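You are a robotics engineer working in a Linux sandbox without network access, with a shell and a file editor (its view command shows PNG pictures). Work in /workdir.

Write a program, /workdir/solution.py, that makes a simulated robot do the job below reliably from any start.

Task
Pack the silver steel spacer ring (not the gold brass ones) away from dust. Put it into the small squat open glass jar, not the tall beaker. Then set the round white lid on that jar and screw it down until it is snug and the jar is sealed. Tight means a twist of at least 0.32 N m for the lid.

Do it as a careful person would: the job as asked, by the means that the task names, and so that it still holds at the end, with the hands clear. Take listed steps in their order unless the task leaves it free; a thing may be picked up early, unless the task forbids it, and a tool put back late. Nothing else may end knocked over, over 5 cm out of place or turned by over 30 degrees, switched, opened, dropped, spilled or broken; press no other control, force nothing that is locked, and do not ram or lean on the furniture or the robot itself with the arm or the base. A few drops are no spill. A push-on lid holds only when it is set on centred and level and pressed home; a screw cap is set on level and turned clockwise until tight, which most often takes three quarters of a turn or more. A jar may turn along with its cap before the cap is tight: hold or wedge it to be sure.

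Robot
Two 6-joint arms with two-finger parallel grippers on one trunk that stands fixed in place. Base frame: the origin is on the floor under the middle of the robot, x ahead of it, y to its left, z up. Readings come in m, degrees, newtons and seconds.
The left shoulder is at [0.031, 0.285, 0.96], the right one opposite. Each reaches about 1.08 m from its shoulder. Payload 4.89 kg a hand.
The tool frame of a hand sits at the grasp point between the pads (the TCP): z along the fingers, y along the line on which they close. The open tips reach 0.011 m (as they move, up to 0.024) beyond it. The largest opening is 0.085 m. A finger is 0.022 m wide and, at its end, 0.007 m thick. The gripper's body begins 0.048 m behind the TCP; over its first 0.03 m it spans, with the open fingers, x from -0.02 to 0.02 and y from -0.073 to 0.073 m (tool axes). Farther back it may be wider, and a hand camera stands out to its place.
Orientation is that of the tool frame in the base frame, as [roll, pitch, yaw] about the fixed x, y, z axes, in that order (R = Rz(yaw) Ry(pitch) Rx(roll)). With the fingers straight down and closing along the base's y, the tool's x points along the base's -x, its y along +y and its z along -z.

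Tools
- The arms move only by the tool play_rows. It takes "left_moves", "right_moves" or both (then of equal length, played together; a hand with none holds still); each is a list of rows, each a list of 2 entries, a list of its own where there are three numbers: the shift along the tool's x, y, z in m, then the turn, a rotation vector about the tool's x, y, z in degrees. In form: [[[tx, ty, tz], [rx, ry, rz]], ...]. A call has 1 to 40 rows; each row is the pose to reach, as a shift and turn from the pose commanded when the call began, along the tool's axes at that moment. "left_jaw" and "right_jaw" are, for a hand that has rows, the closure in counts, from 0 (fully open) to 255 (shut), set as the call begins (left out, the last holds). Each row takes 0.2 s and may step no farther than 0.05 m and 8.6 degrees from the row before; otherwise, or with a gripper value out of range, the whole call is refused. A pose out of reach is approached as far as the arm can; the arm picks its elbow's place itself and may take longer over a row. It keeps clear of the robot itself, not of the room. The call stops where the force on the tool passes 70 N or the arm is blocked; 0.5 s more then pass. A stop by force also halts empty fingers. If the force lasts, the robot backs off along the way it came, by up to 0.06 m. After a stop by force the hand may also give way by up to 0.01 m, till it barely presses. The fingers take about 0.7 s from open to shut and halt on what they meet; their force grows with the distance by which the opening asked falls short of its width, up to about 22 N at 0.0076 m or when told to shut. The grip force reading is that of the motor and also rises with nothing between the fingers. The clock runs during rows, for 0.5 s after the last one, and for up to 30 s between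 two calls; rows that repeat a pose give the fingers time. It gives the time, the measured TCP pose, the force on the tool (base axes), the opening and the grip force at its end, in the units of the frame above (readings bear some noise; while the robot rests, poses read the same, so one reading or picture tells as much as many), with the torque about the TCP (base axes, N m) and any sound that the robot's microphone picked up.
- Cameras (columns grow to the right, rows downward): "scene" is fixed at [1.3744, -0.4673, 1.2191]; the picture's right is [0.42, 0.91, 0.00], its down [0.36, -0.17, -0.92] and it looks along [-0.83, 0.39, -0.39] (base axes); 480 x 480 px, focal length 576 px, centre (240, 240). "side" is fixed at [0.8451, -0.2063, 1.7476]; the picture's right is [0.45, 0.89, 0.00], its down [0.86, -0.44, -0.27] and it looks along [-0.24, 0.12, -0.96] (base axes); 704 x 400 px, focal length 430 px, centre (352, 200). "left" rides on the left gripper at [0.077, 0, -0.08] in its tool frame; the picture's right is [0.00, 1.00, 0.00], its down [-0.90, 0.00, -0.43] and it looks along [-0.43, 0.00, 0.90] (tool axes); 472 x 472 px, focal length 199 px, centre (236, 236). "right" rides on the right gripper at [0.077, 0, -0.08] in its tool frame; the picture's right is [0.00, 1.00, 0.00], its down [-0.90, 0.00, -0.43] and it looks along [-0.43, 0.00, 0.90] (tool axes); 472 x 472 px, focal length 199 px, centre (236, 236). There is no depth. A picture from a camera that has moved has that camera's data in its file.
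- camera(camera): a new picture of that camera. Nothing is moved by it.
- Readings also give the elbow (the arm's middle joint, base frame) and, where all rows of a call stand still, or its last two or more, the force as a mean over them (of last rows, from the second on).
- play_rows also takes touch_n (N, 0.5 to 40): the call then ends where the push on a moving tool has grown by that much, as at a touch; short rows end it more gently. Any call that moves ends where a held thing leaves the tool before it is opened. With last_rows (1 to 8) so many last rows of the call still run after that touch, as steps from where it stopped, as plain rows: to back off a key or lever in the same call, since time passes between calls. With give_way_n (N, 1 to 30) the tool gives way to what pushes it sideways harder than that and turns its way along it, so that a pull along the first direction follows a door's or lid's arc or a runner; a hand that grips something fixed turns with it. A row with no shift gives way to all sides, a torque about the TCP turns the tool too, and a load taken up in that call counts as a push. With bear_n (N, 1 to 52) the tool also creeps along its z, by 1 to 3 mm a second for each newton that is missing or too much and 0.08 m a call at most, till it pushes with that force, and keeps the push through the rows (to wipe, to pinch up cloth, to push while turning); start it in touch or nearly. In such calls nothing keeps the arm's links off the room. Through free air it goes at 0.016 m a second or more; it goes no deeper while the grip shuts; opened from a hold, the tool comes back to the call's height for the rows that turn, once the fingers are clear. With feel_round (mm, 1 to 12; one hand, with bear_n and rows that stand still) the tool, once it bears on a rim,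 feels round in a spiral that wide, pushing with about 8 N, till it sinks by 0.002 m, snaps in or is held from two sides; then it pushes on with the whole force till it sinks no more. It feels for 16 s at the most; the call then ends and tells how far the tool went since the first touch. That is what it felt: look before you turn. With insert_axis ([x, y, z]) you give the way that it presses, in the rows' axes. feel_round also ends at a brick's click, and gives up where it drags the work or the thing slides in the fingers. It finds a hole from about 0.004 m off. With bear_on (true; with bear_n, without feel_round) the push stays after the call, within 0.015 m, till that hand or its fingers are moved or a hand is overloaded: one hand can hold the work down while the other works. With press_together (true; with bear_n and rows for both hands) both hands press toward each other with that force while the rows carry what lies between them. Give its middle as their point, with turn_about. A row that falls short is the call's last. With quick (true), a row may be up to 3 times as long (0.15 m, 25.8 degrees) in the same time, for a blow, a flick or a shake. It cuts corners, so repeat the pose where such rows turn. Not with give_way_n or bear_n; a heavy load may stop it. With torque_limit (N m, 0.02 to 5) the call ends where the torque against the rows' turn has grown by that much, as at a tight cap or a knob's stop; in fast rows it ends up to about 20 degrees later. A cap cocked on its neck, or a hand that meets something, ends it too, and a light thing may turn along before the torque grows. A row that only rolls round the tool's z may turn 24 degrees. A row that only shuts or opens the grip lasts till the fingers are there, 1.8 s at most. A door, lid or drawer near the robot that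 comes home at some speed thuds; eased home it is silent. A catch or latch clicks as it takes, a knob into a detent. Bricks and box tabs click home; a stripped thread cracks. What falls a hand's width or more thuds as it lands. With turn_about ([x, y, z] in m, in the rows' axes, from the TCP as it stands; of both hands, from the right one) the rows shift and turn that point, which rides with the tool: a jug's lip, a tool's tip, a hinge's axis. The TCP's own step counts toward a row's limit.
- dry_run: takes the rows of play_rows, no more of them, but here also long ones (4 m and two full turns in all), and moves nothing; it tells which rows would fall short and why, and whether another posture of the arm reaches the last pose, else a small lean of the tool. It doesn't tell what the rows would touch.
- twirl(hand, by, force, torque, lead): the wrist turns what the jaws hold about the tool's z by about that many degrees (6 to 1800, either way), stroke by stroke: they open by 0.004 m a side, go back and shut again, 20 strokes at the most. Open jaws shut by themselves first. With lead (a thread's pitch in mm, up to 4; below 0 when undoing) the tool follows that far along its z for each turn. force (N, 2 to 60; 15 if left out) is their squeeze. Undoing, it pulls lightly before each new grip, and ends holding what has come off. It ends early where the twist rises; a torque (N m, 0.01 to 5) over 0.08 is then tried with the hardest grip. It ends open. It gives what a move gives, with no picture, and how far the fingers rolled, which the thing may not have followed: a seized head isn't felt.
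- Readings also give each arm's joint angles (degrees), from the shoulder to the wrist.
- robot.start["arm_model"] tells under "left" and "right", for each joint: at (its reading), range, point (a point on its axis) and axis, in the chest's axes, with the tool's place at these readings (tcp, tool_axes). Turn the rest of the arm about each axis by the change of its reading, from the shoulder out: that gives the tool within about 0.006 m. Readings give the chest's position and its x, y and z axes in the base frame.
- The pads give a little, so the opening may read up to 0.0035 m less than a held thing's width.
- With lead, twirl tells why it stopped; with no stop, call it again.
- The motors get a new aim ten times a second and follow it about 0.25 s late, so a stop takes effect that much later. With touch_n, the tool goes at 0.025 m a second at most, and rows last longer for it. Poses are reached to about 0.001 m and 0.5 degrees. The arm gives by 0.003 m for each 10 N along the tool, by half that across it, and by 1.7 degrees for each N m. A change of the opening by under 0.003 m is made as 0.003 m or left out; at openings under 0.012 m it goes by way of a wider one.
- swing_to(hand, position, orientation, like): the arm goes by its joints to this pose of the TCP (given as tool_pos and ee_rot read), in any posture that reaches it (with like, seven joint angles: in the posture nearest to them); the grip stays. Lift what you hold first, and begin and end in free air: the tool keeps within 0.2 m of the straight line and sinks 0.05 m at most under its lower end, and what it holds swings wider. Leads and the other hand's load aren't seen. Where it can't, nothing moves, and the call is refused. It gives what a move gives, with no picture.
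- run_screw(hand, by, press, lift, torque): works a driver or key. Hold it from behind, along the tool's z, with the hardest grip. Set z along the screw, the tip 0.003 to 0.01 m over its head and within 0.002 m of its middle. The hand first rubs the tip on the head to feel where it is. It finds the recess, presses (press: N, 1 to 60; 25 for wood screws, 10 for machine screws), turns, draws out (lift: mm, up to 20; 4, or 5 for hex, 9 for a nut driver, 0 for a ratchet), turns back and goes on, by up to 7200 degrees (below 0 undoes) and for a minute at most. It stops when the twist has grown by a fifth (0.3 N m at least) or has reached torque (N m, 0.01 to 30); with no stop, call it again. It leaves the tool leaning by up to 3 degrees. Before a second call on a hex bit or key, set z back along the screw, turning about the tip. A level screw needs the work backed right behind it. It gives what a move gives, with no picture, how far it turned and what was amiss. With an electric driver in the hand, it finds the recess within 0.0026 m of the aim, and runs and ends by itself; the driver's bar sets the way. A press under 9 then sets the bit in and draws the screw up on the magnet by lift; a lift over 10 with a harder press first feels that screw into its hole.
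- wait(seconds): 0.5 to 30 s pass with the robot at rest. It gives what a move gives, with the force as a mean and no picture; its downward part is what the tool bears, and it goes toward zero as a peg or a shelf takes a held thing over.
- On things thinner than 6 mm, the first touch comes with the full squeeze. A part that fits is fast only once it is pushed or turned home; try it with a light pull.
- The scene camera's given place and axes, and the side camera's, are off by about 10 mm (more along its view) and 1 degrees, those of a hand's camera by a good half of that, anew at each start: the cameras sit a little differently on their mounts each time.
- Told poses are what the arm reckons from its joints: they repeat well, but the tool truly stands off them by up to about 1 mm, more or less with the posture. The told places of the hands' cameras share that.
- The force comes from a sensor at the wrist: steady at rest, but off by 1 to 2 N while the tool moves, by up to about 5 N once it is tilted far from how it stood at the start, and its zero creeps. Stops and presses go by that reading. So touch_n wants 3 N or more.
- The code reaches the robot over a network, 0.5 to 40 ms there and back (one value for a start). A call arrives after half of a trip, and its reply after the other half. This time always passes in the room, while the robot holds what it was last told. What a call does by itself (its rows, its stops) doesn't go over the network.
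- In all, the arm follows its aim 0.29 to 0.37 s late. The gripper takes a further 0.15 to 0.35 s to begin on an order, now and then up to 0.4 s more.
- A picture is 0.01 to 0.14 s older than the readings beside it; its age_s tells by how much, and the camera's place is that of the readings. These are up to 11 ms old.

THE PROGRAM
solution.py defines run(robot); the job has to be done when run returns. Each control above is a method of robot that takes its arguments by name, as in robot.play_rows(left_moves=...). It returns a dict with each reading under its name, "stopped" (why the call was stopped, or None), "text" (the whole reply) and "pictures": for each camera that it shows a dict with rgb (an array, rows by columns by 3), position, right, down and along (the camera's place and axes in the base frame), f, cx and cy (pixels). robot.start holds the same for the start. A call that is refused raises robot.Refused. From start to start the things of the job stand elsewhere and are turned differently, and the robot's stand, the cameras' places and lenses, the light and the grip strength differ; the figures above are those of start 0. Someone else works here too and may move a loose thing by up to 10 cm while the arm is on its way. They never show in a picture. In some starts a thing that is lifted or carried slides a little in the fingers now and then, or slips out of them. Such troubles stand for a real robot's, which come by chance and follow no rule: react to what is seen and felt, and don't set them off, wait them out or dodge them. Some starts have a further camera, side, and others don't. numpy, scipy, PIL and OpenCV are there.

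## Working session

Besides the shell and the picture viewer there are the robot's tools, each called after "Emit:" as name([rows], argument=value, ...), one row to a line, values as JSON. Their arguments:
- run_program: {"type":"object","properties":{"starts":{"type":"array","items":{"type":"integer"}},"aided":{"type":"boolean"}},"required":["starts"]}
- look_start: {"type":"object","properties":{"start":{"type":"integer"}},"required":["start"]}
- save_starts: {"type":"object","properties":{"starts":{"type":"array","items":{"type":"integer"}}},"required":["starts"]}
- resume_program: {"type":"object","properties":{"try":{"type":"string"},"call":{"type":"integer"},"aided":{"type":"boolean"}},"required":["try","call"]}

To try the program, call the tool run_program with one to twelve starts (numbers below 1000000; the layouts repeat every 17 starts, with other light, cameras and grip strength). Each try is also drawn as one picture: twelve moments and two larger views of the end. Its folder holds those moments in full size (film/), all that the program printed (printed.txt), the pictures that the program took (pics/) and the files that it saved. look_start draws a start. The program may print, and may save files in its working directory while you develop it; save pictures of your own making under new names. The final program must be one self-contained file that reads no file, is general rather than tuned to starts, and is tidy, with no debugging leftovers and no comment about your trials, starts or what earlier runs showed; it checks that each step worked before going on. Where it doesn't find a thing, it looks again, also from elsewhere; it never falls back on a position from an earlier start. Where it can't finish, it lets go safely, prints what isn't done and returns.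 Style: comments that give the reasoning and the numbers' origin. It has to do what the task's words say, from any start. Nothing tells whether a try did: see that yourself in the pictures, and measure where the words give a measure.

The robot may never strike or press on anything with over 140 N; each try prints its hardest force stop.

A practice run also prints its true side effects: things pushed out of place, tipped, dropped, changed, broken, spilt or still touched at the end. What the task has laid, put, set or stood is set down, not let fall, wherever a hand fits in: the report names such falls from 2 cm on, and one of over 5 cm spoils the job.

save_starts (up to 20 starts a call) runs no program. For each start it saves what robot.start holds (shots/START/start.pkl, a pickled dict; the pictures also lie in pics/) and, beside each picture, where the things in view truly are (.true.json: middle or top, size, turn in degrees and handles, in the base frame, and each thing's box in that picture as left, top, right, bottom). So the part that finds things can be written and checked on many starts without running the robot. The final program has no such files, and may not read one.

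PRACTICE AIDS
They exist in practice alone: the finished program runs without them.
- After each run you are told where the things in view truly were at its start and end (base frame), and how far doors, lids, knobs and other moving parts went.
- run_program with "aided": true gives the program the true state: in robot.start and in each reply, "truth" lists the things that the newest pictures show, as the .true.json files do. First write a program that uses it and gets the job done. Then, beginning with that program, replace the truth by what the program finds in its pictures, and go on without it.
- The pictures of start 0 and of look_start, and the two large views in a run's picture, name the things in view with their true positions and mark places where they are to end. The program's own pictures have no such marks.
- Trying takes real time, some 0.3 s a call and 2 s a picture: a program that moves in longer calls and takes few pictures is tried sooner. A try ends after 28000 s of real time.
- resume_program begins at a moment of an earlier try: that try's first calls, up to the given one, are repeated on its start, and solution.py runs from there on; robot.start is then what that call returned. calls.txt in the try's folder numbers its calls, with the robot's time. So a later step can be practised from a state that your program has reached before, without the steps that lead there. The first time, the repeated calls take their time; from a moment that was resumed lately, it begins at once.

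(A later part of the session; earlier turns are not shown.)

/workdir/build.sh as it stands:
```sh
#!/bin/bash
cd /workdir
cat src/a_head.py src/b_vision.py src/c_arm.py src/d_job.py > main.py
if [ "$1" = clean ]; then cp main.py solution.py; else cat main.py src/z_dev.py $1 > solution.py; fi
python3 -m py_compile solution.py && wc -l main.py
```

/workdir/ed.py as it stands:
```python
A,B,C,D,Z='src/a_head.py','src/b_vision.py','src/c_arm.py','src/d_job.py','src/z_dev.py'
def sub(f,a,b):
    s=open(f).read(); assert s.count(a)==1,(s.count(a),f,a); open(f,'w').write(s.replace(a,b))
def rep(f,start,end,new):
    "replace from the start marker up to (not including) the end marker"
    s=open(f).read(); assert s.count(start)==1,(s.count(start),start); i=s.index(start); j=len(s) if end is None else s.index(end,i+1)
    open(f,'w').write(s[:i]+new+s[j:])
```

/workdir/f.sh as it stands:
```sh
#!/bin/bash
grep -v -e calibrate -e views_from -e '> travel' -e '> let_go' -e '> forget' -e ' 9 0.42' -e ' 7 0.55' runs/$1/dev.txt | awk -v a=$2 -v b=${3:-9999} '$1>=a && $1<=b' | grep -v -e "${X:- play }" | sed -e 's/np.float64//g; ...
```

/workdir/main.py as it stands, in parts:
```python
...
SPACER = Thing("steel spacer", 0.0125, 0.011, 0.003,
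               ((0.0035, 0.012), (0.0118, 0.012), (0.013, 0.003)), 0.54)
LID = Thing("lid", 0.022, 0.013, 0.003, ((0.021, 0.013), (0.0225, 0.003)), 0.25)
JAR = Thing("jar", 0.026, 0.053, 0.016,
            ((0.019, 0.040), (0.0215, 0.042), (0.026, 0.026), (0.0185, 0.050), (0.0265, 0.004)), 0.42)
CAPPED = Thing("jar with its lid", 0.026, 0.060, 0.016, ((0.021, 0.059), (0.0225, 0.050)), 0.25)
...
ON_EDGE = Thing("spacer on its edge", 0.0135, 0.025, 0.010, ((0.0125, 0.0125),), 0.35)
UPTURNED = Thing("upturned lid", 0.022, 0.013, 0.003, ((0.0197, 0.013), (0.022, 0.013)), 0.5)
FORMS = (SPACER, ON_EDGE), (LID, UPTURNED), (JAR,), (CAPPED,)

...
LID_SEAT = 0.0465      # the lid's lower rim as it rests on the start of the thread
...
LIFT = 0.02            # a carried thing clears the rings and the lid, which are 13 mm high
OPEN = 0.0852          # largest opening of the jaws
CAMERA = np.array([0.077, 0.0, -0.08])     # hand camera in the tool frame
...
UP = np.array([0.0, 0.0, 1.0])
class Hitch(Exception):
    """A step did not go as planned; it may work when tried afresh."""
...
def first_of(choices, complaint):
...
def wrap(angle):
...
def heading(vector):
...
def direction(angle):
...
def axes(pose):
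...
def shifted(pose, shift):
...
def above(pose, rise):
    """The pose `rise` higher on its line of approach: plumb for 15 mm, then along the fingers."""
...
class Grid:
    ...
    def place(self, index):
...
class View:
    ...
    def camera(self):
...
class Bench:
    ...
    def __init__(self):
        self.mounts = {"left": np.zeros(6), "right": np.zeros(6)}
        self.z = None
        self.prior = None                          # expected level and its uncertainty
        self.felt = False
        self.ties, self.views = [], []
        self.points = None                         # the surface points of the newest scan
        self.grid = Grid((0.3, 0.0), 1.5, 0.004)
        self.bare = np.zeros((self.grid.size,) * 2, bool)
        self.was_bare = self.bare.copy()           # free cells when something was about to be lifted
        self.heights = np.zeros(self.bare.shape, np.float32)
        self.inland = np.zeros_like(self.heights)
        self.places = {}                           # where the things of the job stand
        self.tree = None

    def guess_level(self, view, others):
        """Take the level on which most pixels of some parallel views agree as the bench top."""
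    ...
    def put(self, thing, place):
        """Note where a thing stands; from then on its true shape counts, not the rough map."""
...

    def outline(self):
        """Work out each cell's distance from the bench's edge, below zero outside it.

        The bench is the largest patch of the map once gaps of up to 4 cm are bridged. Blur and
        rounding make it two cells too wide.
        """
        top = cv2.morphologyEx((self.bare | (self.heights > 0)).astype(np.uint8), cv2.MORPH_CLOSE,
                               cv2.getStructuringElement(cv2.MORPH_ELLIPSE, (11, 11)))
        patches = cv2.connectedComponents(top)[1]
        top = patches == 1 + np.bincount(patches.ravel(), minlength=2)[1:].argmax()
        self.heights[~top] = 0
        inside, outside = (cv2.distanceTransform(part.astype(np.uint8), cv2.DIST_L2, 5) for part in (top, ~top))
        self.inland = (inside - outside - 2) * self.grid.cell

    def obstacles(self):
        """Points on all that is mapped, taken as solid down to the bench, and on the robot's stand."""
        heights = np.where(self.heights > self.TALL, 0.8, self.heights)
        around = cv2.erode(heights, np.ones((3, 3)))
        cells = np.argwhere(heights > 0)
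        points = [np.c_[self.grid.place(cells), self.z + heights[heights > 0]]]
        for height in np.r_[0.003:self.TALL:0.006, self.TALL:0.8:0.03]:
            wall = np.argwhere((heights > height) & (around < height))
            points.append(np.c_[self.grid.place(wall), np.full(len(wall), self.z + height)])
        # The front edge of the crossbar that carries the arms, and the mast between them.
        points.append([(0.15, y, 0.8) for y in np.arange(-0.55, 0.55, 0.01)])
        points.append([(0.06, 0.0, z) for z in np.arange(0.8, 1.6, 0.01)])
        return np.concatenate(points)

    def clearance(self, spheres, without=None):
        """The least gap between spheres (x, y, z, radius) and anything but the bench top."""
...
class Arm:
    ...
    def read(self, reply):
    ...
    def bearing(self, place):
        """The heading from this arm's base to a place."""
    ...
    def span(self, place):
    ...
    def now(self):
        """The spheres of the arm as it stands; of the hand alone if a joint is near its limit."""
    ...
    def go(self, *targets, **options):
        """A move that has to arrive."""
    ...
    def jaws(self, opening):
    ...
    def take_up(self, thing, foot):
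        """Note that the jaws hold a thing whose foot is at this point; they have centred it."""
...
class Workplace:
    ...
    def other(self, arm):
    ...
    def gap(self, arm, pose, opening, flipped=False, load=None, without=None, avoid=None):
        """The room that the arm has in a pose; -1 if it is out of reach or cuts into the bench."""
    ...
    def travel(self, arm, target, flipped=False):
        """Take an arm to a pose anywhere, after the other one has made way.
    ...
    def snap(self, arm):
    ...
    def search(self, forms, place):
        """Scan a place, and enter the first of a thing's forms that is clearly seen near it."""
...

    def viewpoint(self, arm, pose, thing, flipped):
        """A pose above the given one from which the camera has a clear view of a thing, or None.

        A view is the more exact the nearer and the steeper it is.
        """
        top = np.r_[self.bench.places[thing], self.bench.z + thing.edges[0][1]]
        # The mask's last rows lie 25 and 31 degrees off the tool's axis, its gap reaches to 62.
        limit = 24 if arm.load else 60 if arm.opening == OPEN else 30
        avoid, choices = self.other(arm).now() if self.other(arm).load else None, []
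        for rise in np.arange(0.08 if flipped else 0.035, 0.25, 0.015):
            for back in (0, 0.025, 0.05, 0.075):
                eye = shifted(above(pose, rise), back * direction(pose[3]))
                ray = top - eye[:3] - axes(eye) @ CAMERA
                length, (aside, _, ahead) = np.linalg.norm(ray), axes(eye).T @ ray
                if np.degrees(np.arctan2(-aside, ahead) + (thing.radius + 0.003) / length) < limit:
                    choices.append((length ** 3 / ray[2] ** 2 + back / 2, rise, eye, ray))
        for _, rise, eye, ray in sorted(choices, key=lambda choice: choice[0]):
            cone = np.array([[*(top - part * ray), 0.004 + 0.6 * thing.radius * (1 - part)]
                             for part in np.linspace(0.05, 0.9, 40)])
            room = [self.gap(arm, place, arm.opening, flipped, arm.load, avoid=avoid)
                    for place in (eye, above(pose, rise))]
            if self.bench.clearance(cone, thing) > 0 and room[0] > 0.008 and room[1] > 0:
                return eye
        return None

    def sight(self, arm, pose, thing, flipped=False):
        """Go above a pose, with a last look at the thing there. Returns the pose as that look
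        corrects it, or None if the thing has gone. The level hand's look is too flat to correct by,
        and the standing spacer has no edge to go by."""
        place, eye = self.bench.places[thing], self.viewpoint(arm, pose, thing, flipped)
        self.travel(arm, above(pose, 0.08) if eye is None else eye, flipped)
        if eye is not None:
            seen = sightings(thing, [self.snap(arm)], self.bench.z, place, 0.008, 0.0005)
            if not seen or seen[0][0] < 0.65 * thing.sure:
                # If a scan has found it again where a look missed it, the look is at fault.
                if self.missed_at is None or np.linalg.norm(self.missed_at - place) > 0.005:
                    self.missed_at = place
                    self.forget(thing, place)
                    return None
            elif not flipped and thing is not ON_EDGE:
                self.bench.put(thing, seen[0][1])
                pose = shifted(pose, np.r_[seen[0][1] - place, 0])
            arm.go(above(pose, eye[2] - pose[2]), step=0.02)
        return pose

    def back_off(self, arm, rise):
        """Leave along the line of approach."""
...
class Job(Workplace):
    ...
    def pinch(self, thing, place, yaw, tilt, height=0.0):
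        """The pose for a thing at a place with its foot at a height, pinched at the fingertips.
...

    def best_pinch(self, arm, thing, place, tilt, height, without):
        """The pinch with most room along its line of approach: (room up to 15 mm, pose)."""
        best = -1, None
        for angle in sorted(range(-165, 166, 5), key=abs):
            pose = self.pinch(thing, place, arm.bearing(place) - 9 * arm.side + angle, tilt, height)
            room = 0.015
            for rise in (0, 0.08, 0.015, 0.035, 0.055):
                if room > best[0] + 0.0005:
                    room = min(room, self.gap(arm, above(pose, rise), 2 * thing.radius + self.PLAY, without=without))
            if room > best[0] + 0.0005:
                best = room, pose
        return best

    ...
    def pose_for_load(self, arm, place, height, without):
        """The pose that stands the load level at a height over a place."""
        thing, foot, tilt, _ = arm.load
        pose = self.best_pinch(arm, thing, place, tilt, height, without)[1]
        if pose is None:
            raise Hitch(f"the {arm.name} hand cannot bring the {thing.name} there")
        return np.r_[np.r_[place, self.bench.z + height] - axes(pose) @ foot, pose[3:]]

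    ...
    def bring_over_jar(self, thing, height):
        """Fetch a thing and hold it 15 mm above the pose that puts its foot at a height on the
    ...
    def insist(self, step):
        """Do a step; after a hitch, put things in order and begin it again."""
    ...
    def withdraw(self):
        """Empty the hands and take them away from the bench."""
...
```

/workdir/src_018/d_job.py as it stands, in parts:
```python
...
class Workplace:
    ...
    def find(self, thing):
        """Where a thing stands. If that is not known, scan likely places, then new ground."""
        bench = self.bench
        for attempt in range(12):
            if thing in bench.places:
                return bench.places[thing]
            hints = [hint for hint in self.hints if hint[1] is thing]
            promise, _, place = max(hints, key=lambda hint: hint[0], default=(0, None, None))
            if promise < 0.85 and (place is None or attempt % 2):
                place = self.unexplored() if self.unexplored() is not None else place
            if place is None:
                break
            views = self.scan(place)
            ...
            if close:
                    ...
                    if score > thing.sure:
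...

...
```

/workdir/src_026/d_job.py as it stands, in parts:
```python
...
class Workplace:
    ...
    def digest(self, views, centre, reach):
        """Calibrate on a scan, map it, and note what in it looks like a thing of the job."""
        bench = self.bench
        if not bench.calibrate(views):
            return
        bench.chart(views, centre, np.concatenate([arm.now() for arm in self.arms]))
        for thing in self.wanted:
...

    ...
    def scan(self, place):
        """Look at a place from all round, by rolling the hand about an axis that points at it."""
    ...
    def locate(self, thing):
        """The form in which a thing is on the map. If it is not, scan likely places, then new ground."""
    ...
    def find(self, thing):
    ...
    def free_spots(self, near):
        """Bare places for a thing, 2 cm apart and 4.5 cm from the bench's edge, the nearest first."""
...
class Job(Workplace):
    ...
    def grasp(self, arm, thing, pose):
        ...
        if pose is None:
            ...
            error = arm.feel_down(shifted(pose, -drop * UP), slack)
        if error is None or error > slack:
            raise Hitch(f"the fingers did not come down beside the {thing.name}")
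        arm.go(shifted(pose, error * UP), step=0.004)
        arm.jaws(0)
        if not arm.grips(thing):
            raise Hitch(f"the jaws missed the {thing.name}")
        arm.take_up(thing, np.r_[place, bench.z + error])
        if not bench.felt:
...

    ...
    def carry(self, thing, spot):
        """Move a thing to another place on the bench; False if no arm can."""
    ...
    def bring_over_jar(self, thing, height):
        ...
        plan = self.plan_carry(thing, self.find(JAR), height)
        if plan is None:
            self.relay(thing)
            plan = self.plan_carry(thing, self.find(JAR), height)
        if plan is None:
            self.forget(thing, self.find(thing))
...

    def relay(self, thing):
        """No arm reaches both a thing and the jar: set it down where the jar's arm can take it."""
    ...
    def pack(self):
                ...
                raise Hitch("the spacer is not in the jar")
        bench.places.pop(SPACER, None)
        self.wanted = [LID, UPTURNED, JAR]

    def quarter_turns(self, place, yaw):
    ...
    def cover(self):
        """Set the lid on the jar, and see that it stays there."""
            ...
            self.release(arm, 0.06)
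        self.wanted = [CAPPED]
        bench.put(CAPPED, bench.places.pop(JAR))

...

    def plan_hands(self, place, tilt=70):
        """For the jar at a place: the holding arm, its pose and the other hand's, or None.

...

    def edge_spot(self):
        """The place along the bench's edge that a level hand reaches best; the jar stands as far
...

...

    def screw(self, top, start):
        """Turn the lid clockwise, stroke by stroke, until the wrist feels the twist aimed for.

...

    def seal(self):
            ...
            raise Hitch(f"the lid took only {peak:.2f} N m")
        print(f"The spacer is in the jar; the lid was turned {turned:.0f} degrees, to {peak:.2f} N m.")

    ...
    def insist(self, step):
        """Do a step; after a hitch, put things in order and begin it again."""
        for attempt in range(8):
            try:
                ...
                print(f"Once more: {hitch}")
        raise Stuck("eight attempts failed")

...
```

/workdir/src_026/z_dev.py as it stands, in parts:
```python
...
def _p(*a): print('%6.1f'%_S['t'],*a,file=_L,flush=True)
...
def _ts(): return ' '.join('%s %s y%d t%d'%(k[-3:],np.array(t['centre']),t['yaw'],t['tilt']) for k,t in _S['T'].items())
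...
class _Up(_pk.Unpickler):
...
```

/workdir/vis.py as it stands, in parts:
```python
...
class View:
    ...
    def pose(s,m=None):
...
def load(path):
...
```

```bash
cd /workdir && cat > p10.py <<'E'
from ed import *
sub(A,'''FORMS = (SPACER, ON_EDGE), (LID, UPTURNED), (JAR,), (CAPPED,)''','''FORMS = (SPACER, ON_EDGE), (LID, UPTURNED), (CAPPED, JAR)''')
sub(B,'''        self.tree = None

    def guess_level(''','''        self.bumps = []                            # points where the fingers met what the map lacks
        self.tree = None

    def guess_level(''')
sub(B,'''        return np.concatenate(points)

    def clearance(''','''        return np.concatenate(points + self.bumps)

    def clearance(''')
sub(B,'''    def outline(self):''','''    def note_bumps(self, bumps):
        self.bumps, self.tree = bumps, None

    def outline(self):''')
sub(D,'''        if error is None or error > slack:
            raise Hitch(f"the fingers did not come down beside the {thing.name}")
''','''        if error is None or error > slack:
            # Thin, low parts escape the map; the next plan keeps the tips off these two places.
            spheres = arm.spheres(pose, False, arm.opening)
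            bench.note_bumps(bench.bumps + [spheres[spheres[:, 2] < bench.z + thing.grip + 0.01, :3]])
            raise Hitch(f"the fingers did not come down beside the {thing.name}")
        bench.note_bumps([])
''')
sub(D,'''        if plan is None:
            self.relay(thing)
''','''        if plan is None:
            self.bench.note_bumps([])
            self.relay(thing)
''')
rep(D,'''    def edge_spot(self):''','''    def screw(''','''    def inner_spots(self, jar):
        """Free places at which the jar is 2 cm within the reach of both hands."""
        for spot in self.free_spots(jar):
            spans = sorted(arm.span(spot) for arm in self.arms)
            if spans[0] < 0.9 and spans[1] < 1.0:
                yield spot

    def edge_spots(self):
        """Free places 2 to 4.5 cm from the bench's edge, within the arms' reach of 1.08 m; the
        nearest and farthest in come first. That part of the edge is scanned beforehand."""
        for scanned in False, True:
            inland = cv2.GaussianBlur(self.bench.inland, (0, 0), 8)        # the edge is straight
            cells = (inland > 0.02) & (inland < 0.045)
            spots = self.bench.grid.place(np.argwhere(cells))
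            far = cdist(spots, [arm.base[:2] for arm in self.arms]).max(1)
            order = np.argsort(far - 2 * inland[cells])
            spots = filter(self.is_free, spots[order[far[order] < 1.08]])
            if not scanned:
                self.scan(first_of(spots, "no room at the bench's edge"))
        yield from spots

    def bring_jar_between_hands(self):
        """Plan the two hands' poses; where both cannot reach the jar, first carry it to where they can.

        A level hand reaches 6 cm farther than a tilted one, but fits only at the bench's edge.
        """
        jar = self.find(CAPPED)
        plan = self.plan_hands(jar, 70) or self.plan_hands(jar, 95)
        if plan:
            return plan
        for spots, tilt in (self.inner_spots(jar), 70), (self.edge_spots(), 95):
            for spot in islice(spots, 1000):
                plan = self.plan_hands(spot, tilt)
                if plan and self.carry(CAPPED, spot):
                    return plan
        raise Hitch("no way to bring both hands to the jar")

''')
sub(D,'''    def plan_hands(self, place, tilt=70):''','''    def plan_hands(self, place, tilt):''')
sub(D,'''        bench = self.bench
        holder, hold, start = self.bring''','''        bench = self.bench
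        if self.locate(CAPPED) is JAR:             # a fall has shaken the loose lid off
            self.cover()
        holder, hold, start = self.bring''')
sub(D,'''        bench = self.bench
        if not (self.lid_fell_by_jar''','''        bench, self.wanted = self.bench, [LID, UPTURNED, JAR]
        if not (self.lid_fell_by_jar''')
sub(D,'''        bench.places.pop(SPACER, None)
        self.wanted = [LID, UPTURNED, JAR]
''','''        bench.places.pop(SPACER, None)
''')
sub(D,'''        self.wanted = [CAPPED]
''','''        self.wanted = [CAPPED, JAR]
''')
sub(D,'''        print(f"The spacer is in the jar;''','''        self.wanted = [CAPPED]
        print(f"The spacer is in the jar;''')
sub(D,'''        for attempt in range(8):''','''        for attempt in range(12):''')
sub(D,'''"eight attempts failed"''','''"twelve attempts failed"''')
E
python3 p10.py; ./build.sh; grep -n "lid_fell_by_jar" src/d_job.py
```

```text
1507 main.py
301:        self.lid_fell_by_jar = False
531:        self.lid_fell_by_jar = False
567:        if not (self.lid_fell_by_jar and self.lid_lies_seated()):
724:                    self.lid_fell_by_jar = np.linalg.norm(arm.foot()[:2] - self.bench.places[JAR]) < 0.07
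747:                if attempt and JAR in self.bench.places and not self.lid_fell_by_jar:
```

```bash
cd /workdir && ls runs/026_start15/*.pkl; cat > res.py <<'E'

import glob as _gl
def _load(rob,pat):
    _S['rob']=rob; _S['res']=1; best=None
    for f in _gl.glob('/workdir/runs/'+pat):
        j=_Up(open(f,'rb')).load(); d=sum(np.linalg.norm(a.pose[:3]-rob.start[a.name+'_tool_pos']) for a in j.arms)
        if best is None or d<best[0]: best=d,j,f
    job=_S['job']=best[1]; job.bench.bumps=[]; return job
E
cat res.py > probe4.py; cat >> probe4.py <<'E'
def _probe(rob):
    job=_load(rob,'026_start15/state2_*.pkl'); b=job.bench; job.wanted=[LID,UPTURNED,JAR]
    job.find(LID); arm,pose=job.bring_over_jar(LID,LID_SEAT)
    for k,(off,up) in enumerate(((0.0,0.02),(0.004,0.03),(0.009,0.04),(0.015,0.03),(0.006,0.05),(0.012,0.05))):
        arm.go(shifted(pose,off*direction(70*k)+up*UP)); arm.jaws(0.075); arm.go(shifted(arm.pose,0.03*UP)); arm.jaws(0)
        job.snap(arm); rob.camera(camera='scene'); _S['views'].pop(); print('drop',off,up,_ts()); _p('DROP',off,up,_ts())
        try: job.insist(job.cover)
        except Stuck as e: print('STUCK',e); break
        rob.camera(camera='scene'); _S['views'].pop(); print('   after',_ts())
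        jar=b.places.pop(CAPPED); b.put(JAR,jar)
        arm=min(job.arms,key=lambda a:np.linalg.norm(a.pose[:2]-jar)); pose=job.best_pinch(arm,LID,jar,0,LID_SEAT,JAR)[1]
        arm.jaws(0.06); job.travel(arm,above(pose,0.04)); arm.go(pose,step=0.005); arm.jaws(0); arm.take_up(LID,np.r_[jar,b.z+LID_SEAT]); job.back_off(arm,0.02)
    job.withdraw()
_run=_probe
E
./build.sh probe4.py
```

```text
runs/026_start15/log.pkl
runs/026_start15/state2_call125.pkl
runs/026_start15/state3_call165.pkl
runs/026_start15/state4_call198.pkl
1507 main.py
```

Emit:
resume_program(try="026_start15", call=125, aided=true)

```text
start 15: the program ran to its end; ended at 400 s after 87 calls; force stops 0; side effects: none; picture: runs/027_start15/film.png
truly, at the start (base frame, m): steel spacer middle [0.855, -0.22, 0.765], turned -133.0 degrees; crystal jar middle [0.762, -0.023, 0.786], turned -119.0 degrees
truly, at the end (base frame, m): steel spacer middle [0.748, -0.036, 0.769], turned -105.0 degrees; crystal jar middle [0.744, -0.041, 0.786], turned -119.0 degrees; lid middle [0.744, -0.041, 0.813], turned -97.0 degrees; short optical post middle [1.01, 0.04, 0.791], turned -90.0 degrees; post rack middle [1.01, 0.02, 0.773], turned -90.0 degrees; long optical post middle [1.01, 0.08, 0.803], turned -90.0 degrees; upper mirror knob middle [1.017, -0.132, 0.862], turned to 0.0 degrees (shut 0.0, open 120.0); lower mirror knob middle [1.041, -0.108, 0.828], turned to 0.0 degrees (shut 0.0, open 120.0); thumbscrew middle [1.008, 0.187, 0.775], turned -90.0 degrees; thumbscrew middle [1.032, 0.164, 0.775], turned -90.0 degrees; screw tray middle [1.02, 0.2, 0.771], turned -90.0 degrees; freshly glued mirror middle [1.1, 0.05, 0.768], turned -80.0 degrees; thumbscrew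 middle [1.008, 0.233, 0.775], turned -90.0 degrees; cured mirror middle [0.983, -0.3, 0.768], turned -98.0 degrees; thumbscrew middle [1.032, 0.21, 0.775], turned -90.0 degrees; freshly glued glass cube middle [1.09, 0.12, 0.775], turned -105.0 degrees
truly, parts that move: upper mirror knob turns from 0 (shut) to 120 (open) degrees: 0 at the start, 0 to 0 on the way, 0 at the end; lower mirror knob turns from 0 (shut) to 120 (open) degrees: 0 at the start, 0 to 0 on the way, 0 at the end; waveplate lever turns from 0 (shut) to 46 (open) degrees: -0 at the start, -0 to -0 on the way, -0 at the end; filter wheel turns from 0 (shut) to 270 (open) degrees: 0 at the start, 0 to 0 on the way, 0 at the end; beam shutter slides from 0 (shut) to 25 (open) mm: 0 at the start, 0 to 0 on the way, 0 at the end
drop 0.0 0.02 cer [ 0.762 -0.023  0.769] y-107 t0 jar [ 0.762 -0.023  0.786] y-119 t0 lid [ 0.762 -0.023  0.813] y-97 t0
   after cer [ 0.762 -0.023  0.769] y-107 t0 jar [ 0.762 -0.023  0.786] y-119 t0 lid [ 0.762 -0.023  0.813] y-97 t0
drop 0.004 0.03 cer [ 0.763 -0.019  0.769] y-107 t0 jar [ 0.763 -0.02   0.786] y-119 t0 lid [ 0.763 -0.02   0.813] y-97 t0
   after cer [ 0.763 -0.019  0.769] y-107 t0 jar [ 0.763 -0.02   0.786] y-119 t0 lid [ 0.763 -0.02   0.813] y-97 t0
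drop 0.009 0.04 cer [ 0.755 -0.019  0.769] y-107 t0 jar [ 0.755 -0.018  0.786] y-120 t0 lid [ 0.755 -0.018  0.813] y-98 t0
   after cer [ 0.755 -0.019  0.769] y-107 t0 jar [ 0.755 -0.018  0.786] y-120 t0 lid [ 0.755 -0.018  0.813] y-98 t0
Traceback (most recent call last):
  File "solution.py", line 1604, in run
    try: _run(_Rob(robot))
         ~~~~^^^^^^^^^^^^^
  File "solution.py", line 1628, in _probe
    arm.jaws(0.06); job.travel(arm,above(pose,0.04)); arm.go(pose,step=0.005); arm.jaws(0); arm.take_up(LID,np.r_[jar,b.z+LID_SEAT]); job.back_off(arm,0.02)
                                                                                                                                      ~~~~~~~~~~~~^^^^^^^^^^
  File "solution.py", line 1009, in back_off
    arm.go(*(self.drawn_in(arm, above(arm.pose, part)) for part in (0.015, (0.015 + rise) / 2, rise)), step=0.02)
    ~~~~~~^^^^^^^^^^^^^^^^^^^^^^^^^^^^^^^^^^^^^^^^^^^^^^^^^^^^^^^^^^^^^^^^^^^^^^^^^^^^^^^^^^^^^^^^^^^^^^^^^^^^^^^
  File "solution.py", line 690, in go
    raise Hitch(f"the {self.name} arm stopped short ({stopped})")
<run_path>.Hitch: the left arm stopped short (stopped in row 5 (left hand): the held thing left the tool; the commanded pose is now the measured one)
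```

```bash
cd /workdir && X=zzz W=150 ./f.sh 027_start15 325 372 | head -40
```

```text
 325.2 play l 38 {touch_n: 4} [ 0.761 -0.0226 0.8427] [-179.9 -0.2 156.4] F [0.4 0.0 1.8] Tz 0.01 w 0.0 19.6 ["row 33 left hand: TOUCH
 326.8 play l 5 {} [ 0.761 -0.0228 0.8823] [-179.9 -0.2 156.4] F [0.5 0.3 -0.1] Tz -0.02 w 0.0 22.7 
 328.6 play l 1 {left_jaw: 75} [ 0.761 -0.0228 0.8822] [-179.9 -0.2 156.4] F [0.5 0.2 -0.2] Tz -0.03 w 0.0608 0.0 
 331.5 play l 11 {} [ 0.76 -0.0227 0.8716] [-179.9 0.0 156.9] F [0.1 0.2 0.6] Tz 0.0 w 0.0608 0.0 
 334.4 play l 11 {} [ 0.7606 -0.0223 0.8314] [-179.9 -0.1 156.4] F [0.0 0.1 0.7] Tz 0.01 w 0.0608 0.0 
 336.5 play l 1 {left_jaw: 255} [ 0.7607 -0.0223 0.8316] [-179.9 0.0 156.4] F [0.0 0.0 0.7] Tz 0.0 w 0.0436 27.8 
 338.1 play l 5 {} [ 0.7606 -0.0224 0.8515] [-179.9 -0.1 156.4] F [0.2 0.0 -0.5] Tz -0.04 w 0.0436 28.6 
 339.4 play l 3 {} [ 0.7613 -0.0189 0.8616] [179.9 0.4 156.9] F [-0.4 0.1 -1.1] Tz -0.03 w 0.0436 28.9 
 340.9 play l 1 {left_jaw: 31} [ 0.7613 -0.0189 0.8616] [179.9 0.4 156.9] F [-0.3 0.1 -0.1] Tz -0.03 w 0.0743 0.0 
 342.1 play l 3 {} [ 0.7614 -0.0187 0.8917] [179.9 0.4 156.9] F [-0.2 -0.6 0.2] Tz -0.03 w 0.0743 0.2 
 344.0 play l 1 {left_jaw: 255} [ 0.7614 -0.0187 0.8917] [179.9 0.4 156.9] F [-0.1 -0.5 0.1] Tz -0.03 w 0.0 21.1 
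 344.0 INHAND lid [-1.6 -0.7 60.1] tilt 0
 344.0 DROP 0.004 0.03 cer [ 0.763 -0.019 0.769] y-107 t0 jar [ 0.763 -0.02 0.786] y-119 t0 lid [ 0.763 -0.02 0.813] y-97 t0
 345.5 play l 1 {left_jaw: 162} [ 0.7614 -0.0187 0.8917] [179.9 0.4 156.9] F [-0.3 -0.5 0.3] Tz -0.03 w 0.0308 0.0 
 345.5 > cover
 345.5 > lid_lies_seated
 347.0 play l 1 {left_jaw: 255} [ 0.7614 -0.0187 0.8917] [179.9 0.4 156.9] F [0.0 -0.4 0.1] Tz -0.03 w 0.0 23.3 
 349.9 play l 11 {} [ 0.7599 -0.0231 0.8827] [179.8 -0.2 156.5] F [0.3 0.1 0.6] Tz 0.0 w 0.0 23.1 
 356.8 play l 38 {touch_n: 4} [ 0.761 -0.0228 0.8427] [179.8 -0.2 156.5] F [-0.2 0.1 1.0] Tz -0.01 w 0.0 18.8 ["row 32 left hand: TOUCH
 358.4 play l 5 {} [ 0.7612 -0.0229 0.8824] [179.8 -0.2 156.5] F [0.7 0.2 -0.5] Tz -0.04 w 0.0 23.5 
 360.1 play l 1 {left_jaw: 75} [ 0.7613 -0.0226 0.8823] [-179.9 -0.1 156.9] F [0.6 0.4 -0.2] Tz -0.04 w 0.0596 0.1 
 362.9 play l 11 {} [ 0.76 -0.0229 0.8715] [179.9 0.1 156.4] F [1.1 -0.3 0.6] Tz 0.0 w 0.0596 0.1 
 365.8 play l 11 {} [ 0.7599 -0.0219 0.8313] [180.0 0.1 156.9] F [-0.1 0.0 0.6] Tz -0.01 w 0.0596 0.0 
 367.9 play l 1 {left_jaw: 255} [ 0.76 -0.0219 0.8315] [180.0 0.1 156.9] F [0.0 0.0 0.5] Tz -0.01 w 0.0436 28.7 
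 369.6 play l 5 {} [ 0.7601 -0.0217 0.8518] [180.0 0.1 156.9] F [0.2 0.5 -1.4] Tz -0.04 w 0.0436 28.8 
 370.8 play l 3 {} [ 0.7536 -0.0173 0.8706] [-179.8 -0.2 156.9] F [0.1 -0.2 -0.9] Tz -0.04 w 0.0436 28.2 
```

```bash
cd /workdir && sed -i 's/# a fall has shaken the loose lid off/# the lid has not stayed on/' src/d_job.py && cat res.py > probe4.py; cat >> probe4.py <<'E'
def _probe(rob):
    job=_load(rob,'026_start15/state2_*.pkl'); b=job.bench; real=job.seat
    drops=DROPS
    def fake(arm,pose):
        if not drops: return real(arm,pose)
        off,up=drops.pop(0)
        arm.go(shifted(pose,off*direction(70*len(drops))+up*UP)); arm.jaws(0.075); arm.go(shifted(arm.pose,0.03*UP)); arm.jaws(0)
        rob.camera(camera='scene'); _S['views'].pop(); print('drop',off,up,_ts()[34:]); _p('DROP',off,up,_ts())
        raise Hitch('dropped')
    job.seat=fake
    try: job.insist(job.cover)
    except Stuck as e: print('STUCK',e)
    rob.camera(camera='scene'); _S['views'].pop(); print('   after',_ts())
    job.withdraw()
_run=_probe
DROPS=[(0.005,0.02),(0.010,0.03),(0.016,0.035),(0.022,0.04),(0.007,0.05),(0.013,0.05)]
E
./build.sh probe4.py
```

```text
1507 main.py
```

Emit:
resume_program(try="026_start15", call=125, aided=true)

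```text
start 15: the program ran to its end; ended at 1405 s after 536 calls; force stops 0; side effects: crystal jar/cap on the floor; picture: runs/028_start15/film.png
truly, at the start (base frame, m): steel spacer middle [0.855, -0.22, 0.765], turned -133.0 degrees; crystal jar middle [0.762, -0.023, 0.786], turned -119.0 degrees
truly, at the end (base frame, m): steel spacer middle [0.767, -0.026, 0.769], turned -107.0 degrees; crystal jar middle [0.767, -0.026, 0.786], turned -119.0 degrees
truly, parts that move: upper mirror knob turns from 0 (shut) to 120 (open) degrees: 0 at the start, 0 to 0 on the way, 0 at the end; lower mirror knob turns from 0 (shut) to 120 (open) degrees: 0 at the start, 0 to 0 on the way, 0 at the end; waveplate lever turns from 0 (shut) to 46 (open) degrees: -0 at the start, -0 to -0 on the way, -0 at the end; filter wheel turns from 0 (shut) to 270 (open) degrees: 0 at the start, 0 to 0 on the way, 0 at the end; beam shutter slides from 0 (shut) to 25 (open) mm: 0 at the start, 0 to 0 on the way, 0 at the end; meter power button slides from 0 (shut) to 4 (open) mm: -0 at the start, -0 to -0 on the way, -0 at the end; pump button slides from 0 (shut) to 4 (open) mm: -0 at the start, -0 to -0 on the way, -0 at the end; vent valve knob turns from 0 (shut) to 90 (open) degrees: 0 at the start, 0 to 0 on the way, 0 at the end
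drop 0.005 0.02 0 jar [ 0.762 -0.023  0.786] y-119 t0 lid [ 0.768 -0.026  0.815] y-105 t27
Once more: dropped
Once more: the lid lay askew on the jar
drop 0.01 0.03 0 jar [ 0.767 -0.026  0.786] y-119 t0 lid [ 0.785 -0.098  0.766] y106 t180
Once more: dropped
drop 0.016 0.035 0 jar [ 0.767 -0.026  0.786] y-119 t0 lid [ 0.752 -0.034  0.848] y35 t0
Once more: dropped
STUCK the lid was not found
   after cer [ 0.767 -0.026  0.769] y-107 t0 jar [ 0.767 -0.026  0.786] y-119 t0 lid [ 0.752 -0.034  0.848] y35 t0
```

```bash
cd /workdir && grep -n -e DROP -e '> turn_over' -e '> lid_lies' -e '! cover' runs/028_start15/dev.txt | cut -c1-100; t=$(grep -m1 DROP runs/028_start15/dev.txt | awk '{print $1}'); X=zzz W=150 ./f.sh 028_start15 $t $(python3 -c "print($t+48)") | head -24;  t=$(grep DROP runs/028_start15/dev.txt | tail -1| awk '{print $1}'); W=150 ./f.sh 028_start15 $t | head -12
```

```text
42: 316.2 DROP 0.005 0.02 cer [ 0.762 -0.023  0.769] y-107 t0 jar [ 0.762 -0.023  0.786] y-119 t0 li
43: 316.2 ! cover Hitch('dropped')
48: 317.7 > lid_lies_seated
59: 339.4 ! cover Hitch('the lid lay askew on the jar')
127: 490.5 DROP 0.01 0.03 cer [ 0.767 -0.026  0.769] y-107 t0 jar [ 0.767 -0.026  0.786] y-119 t0 li
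128: 490.5 ! cover Hitch('dropped')
133: 491.8 > lid_lies_seated
160: 575.2 > turn_over
227: 719.0 DROP 0.016 0.035 cer [ 0.767 -0.026  0.769] y-107 t0 jar [ 0.767 -0.026  0.786] y-119 t0 
228: 719.0 ! cover Hitch('dropped')
234: 721.8 > lid_lies_seated
389:1380.5 ! cover Stuck('the lid was not found')
 316.2 play l 1 {left_jaw: 255} [ 0.7655 -0.0241 0.8829] [179.9 10.2 156.7] F [-0.3 0.5 -0.1] Tz -0.02 w 0.0 22.0 
 316.2 DROP 0.005 0.02 cer [ 0.762 -0.023 0.769] y-107 t0 jar [ 0.762 -0.023 0.786] y-119 t0 lid [ 0.768 -0.026 0.815] y-105 t27
 316.2 ! cover Hitchdropped
 317.7 play l 1 {left_jaw: 162} [ 0.7655 -0.0241 0.8829] [179.9 10.2 156.7] F [-0.4 0.3 -0.3] Tz -0.02 w 0.0308 0.0 
 317.7 > cover
 317.7 > lid_lies_seated
 319.3 play l 1 {left_jaw: 255} [ 0.7655 -0.0241 0.8829] [179.9 10.2 156.7] F [-0.3 0.5 0.1] Tz -0.02 w 0.0 22.9 
 322.4 play l 12 {} [ 0.7614 -0.0234 0.8831] [-179.5 0.3 156.7] F [0.4 0.6 0.7] Tz 0.0 w 0.0 24.0 
 328.4 play l 38 {touch_n: 4} [ 0.7619 -0.0238 0.8491] [179.7 0.0 156.7] F [-0.1 0.0 1.4] Tz 0.0 w 0.0 18.6 ["row 27 left hand: TOUCH
 330.0 play l 5 {} [ 0.7617 -0.0237 0.8889] [179.7 0.0 156.7] F [0.1 0.0 0.2] Tz -0.02 w 0.0 22.9 
 331.7 play l 1 {left_jaw: 45} [ 0.7618 -0.0236 0.8889] [179.7 0.0 156.7] F [0.1 -0.1 0.2] Tz -0.01 w 0.07 0.0 
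 335.6 play l 16 {touch_n: 5} [ 0.7609 -0.0234 0.8382] [179.7 0.0 156.7] F [0.1 0.3 0.8] Tz 0.01 w 0.07 0.1 
 337.7 play l 1 {left_jaw: 255} [ 0.7608 -0.0238 0.8383] [-179.9 -0.2 156.7] F [0.4 -0.1 0.5] Tz -0.01 w 0.0432 28.8 
 339.4 play l 5 {} [ 0.7608 -0.0241 0.8731] [-179.9 -0.2 156.7] F [-0.2 0.0 0.0] Tz -0.02 w 0.0432 28.4 
 339.4 ! lid_lies_seated Hitchthe lid lay askew on the jar
 339.4 ! cover Hitchthe lid lay askew on the jar
 339.4 > set_down left [0.8 0.06]
 341.5 play l 7 {} [0.7921 0.0435 0.862 ] [-179.9 -0.2 -178.4] F [0.5 -0.5 1.2] Tz -0.01 w 0.0432 28.6 
 344.8 play l 13 {touch_n: 6} [0.799 0.0596 0.8176] [-179.9 -0.3 -171.5] F [0.6 -0.1 0.8] Tz 0.0 w 0.0432 28.8 
 346.6 play l 6 {touch_n: 5} [0.7999 0.0606 0.8029] [179.6 -0.2 -172.0] F [0.5 0.2 0.9] Tz 0.0 w 0.0432 28.3 
 348.9 play l 15 {touch_n: 4} [0.7997 0.0604 0.7986] [-179.9 -0.2 -172.0] F [0.6 0.0 1.2] Tz 0.0 w 0.0432 28.2 ["row 9 left hand: TOUCH
 348.9 = feel_down 0.0013006609092250931
 348.9 > release left 0.07
 350.2 play l 1 {left_jaw: 90} [0.7996 0.0604 0.7985] [-179.9 -0.2 -172.0] F [0.2 -0.3 0.4] Tz -0.01 w 0.0553 0.0 
 719.0 DROP 0.016 0.035 cer [ 0.767 -0.026 0.769] y-107 t0 jar [ 0.767 -0.026 0.786] y-119 t0 lid [ 0.752 -0.034 0.848] y35 t0
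 719.0 ! cover Hitchdropped
 721.8 > cover
 721.8 > lid_lies_seated
 749.0 > scan [ 0.7526 -0.0329]
 785.1 > scan [0.94 0.04]
 835.5 > scan [ 0.7521 -0.0318]
 882.5 > scan [ 0.84 -0.22]
 920.2 > scan [ 0.7579 -0.0004]
 957.3 > scan [0.78 0.2 ]
1002.0 > scan [ 0.9806 -0.4601]
1050.5 > scan [ 1.04 -0.24]
```

```bash
cd /workdir && cat > t27.py <<'E'
import glob,re,sys
for d in sorted(glob.glob('runs/%s_start*/dev.txt'%sys.argv[1])):
    L=open(d).read().split('\n'); g=None
    for i,l in enumerate(L):
        if '> grasp' in l: g=l.split()[4:6]; tg=None
        if g and 'jaw\': 255' in l and tg is None: tg=float(l.split()[0])
        if 'play' in l and 'left the tool' in l:
            m=re.search(r'play (\w) (\d+) .*?\[(.*?)\].*row (\d+)',l); p=[float(x) for x in m[3].split()]
            nxt=[x for x in L[i:] if '= sight' in x and g[0][:3] in x.split('sight')[1][:20]][:1]
            o=re.search(('cer' if g[0]=='steel' else 'lid')+r' (\[.*?\] y\S+ t\d+)',nxt[0])[1] if nxt else None
            print(d[5:-8],g[0],'dt %.1f'%(float(l.split()[0])-tg),'row %s/%s'%(m[4],m[2]),'tcp',p[:2],'h %.3f'%(p[2]-0.785),'->',o)
E
python3 t27.py 026; grep -c "> grasp" runs/026_start*/dev.txt | awk -F: '{s+=$2} END {print s}'
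```

```text
026_start10 steel dt 3.5 row 6/15 tcp [0.859, 0.0531] h 0.037 -> [0.859 0.011 0.765] y-112 t0
026_start10 steel dt 1.2 row 5/5 tcp [0.8583, 0.0114] h 0.021 -> [0.855 0.018 0.765] y-105 t0
026_start10 steel dt 14.6 row 7/7 tcp [0.7671, 0.1367] h 0.066 -> [0.771 0.104 0.765] y104 t180
026_start10 steel dt 1.1 row 5/5 tcp [0.7687, 0.1053] h 0.021 -> [0.77  0.103 0.765] y102 t180
026_start39 steel dt 1.7 row 5/5 tcp [0.5876, -0.1008] h 0.022 -> [ 0.586 -0.099  0.765] y-22 t0
026_start39 steel dt 3.5 row 6/25 tcp [0.5528, -0.0769] h 0.140 -> [ 0.635 -0.112  0.765] y-179 t180
026_start40 steel dt 5.7 row 16/29 tcp [0.8949, -0.0979] h 0.021 -> [ 0.914 -0.161  0.765] y173 t0
026_start40 steel dt 3.5 row 7/18 tcp [0.8873, -0.0693] h 0.024 -> [ 0.903 -0.114  0.765] y173 t0
026_start9 steel dt 4.1 row 8/25 tcp [0.8689, -0.0434] h 0.024 -> [ 0.883 -0.085  0.765] y16 t0
44
```

```bash
cd /workdir && cat > p11.py <<'E'
from ed import *
rep(D,'''    def viewpoint(self''','''    def sight(self''','''    def viewpoint(self, arm, pose, thing, flipped):
        """A pose near the given one from which the camera has a clear view of a thing, or None.

        A view is the more exact the nearer and the steeper it is. A hand with a load may look
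        from beside the jar, without lifting the load any higher.
        """
        top = np.r_[self.bench.places[thing], self.bench.z + thing.edges[0][1]]
        # The picture begins 25 degrees outside the tool's axis. The mask's last rows lie 25 and
        # 31 degrees inside it, and its gap reaches to 62.
        limit = 24 if arm.load else 60 if arm.opening == OPEN else 30
        lowest = LIFT - LID_SEAT if arm.load else 0.08 if flipped else 0.035
        avoid, choices = self.other(arm).now() if self.other(arm).load else None, []
        for rise in np.arange(lowest, 0.25, 0.015):
            for back in (0, 0.025, 0.05, 0.075):
                eye = shifted(above(pose, rise), back * direction(pose[3]))
                ray = top - eye[:3] - axes(eye) @ CAMERA
                length, (aside, _, ahead) = np.linalg.norm(ray), axes(eye).T @ ray
                middle, half = np.degrees([np.arctan2(-aside, ahead), (thing.radius + 0.003) / length])
                if half - 24 < middle < limit - half:
                    choices.append((length ** 3 / ray[2] ** 2 + back / 2, rise, eye, ray))
        for _, rise, eye, ray in sorted(choices, key=lambda choice: choice[0]):
            cone = np.array([[*(top - part * ray), 0.004 + 0.6 * thing.radius * (1 - part)]
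                             for part in np.linspace(0.05, 0.9, 40)])
            room = [self.gap(arm, place, arm.opening, flipped, arm.load, avoid=avoid)
                    for place in (eye, above(pose, max(rise, 0.02)))]
            if self.bench.clearance(cone, thing) > 0 and room[0] > 0.008 and room[1] > 0:
                return eye
        return None

''')
sub(D,'''            arm.go(above(pose, eye[2] - pose[2]), step=0.02)
''','''            over = above(pose, max(eye[2] - pose[2], 0.02))
            arm.go(np.r_[eye[:2], over[2], eye[3:]], over, step=0.02)
''')
rep(D,'''    def best_pinch(self''','''            room = 0.015
''','''    def best_pinch(self, arm, thing, place, tilt, height, without, wish=None):
        """The pinch with most room along its line of approach: (room up to 15 mm, pose).

        Of equals, the yaw nearest to the wish is taken, or else to the middle of the wrist's range.
        """
        best, middle = (-1, None), arm.bearing(place) - 9 * arm.side
        wish = middle if wish is None else wish
        for yaw in sorted(middle + np.arange(-165, 166, 5), key=lambda yaw: abs(wrap(yaw - wish))):
            pose = self.pinch(thing, place, yaw, tilt, height)
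''')
sub(D,'''        """The pose that stands the load level at a height over a place."""
        thing, foot, tilt, _ = arm.load
        pose = self.best_pinch(arm, thing, place, tilt, height, without)[1]
''','''        """The pose that stands the load level at a height over a place, reached camera first."""
        thing, foot, tilt, _ = arm.load
        pose = self.best_pinch(arm, thing, place, tilt, height, without, heading(arm.pose[:2] - place))[1]
''')
E
python3 p11.py; ./build.sh; cp -r src src_029
```

```text
1516 main.py
```

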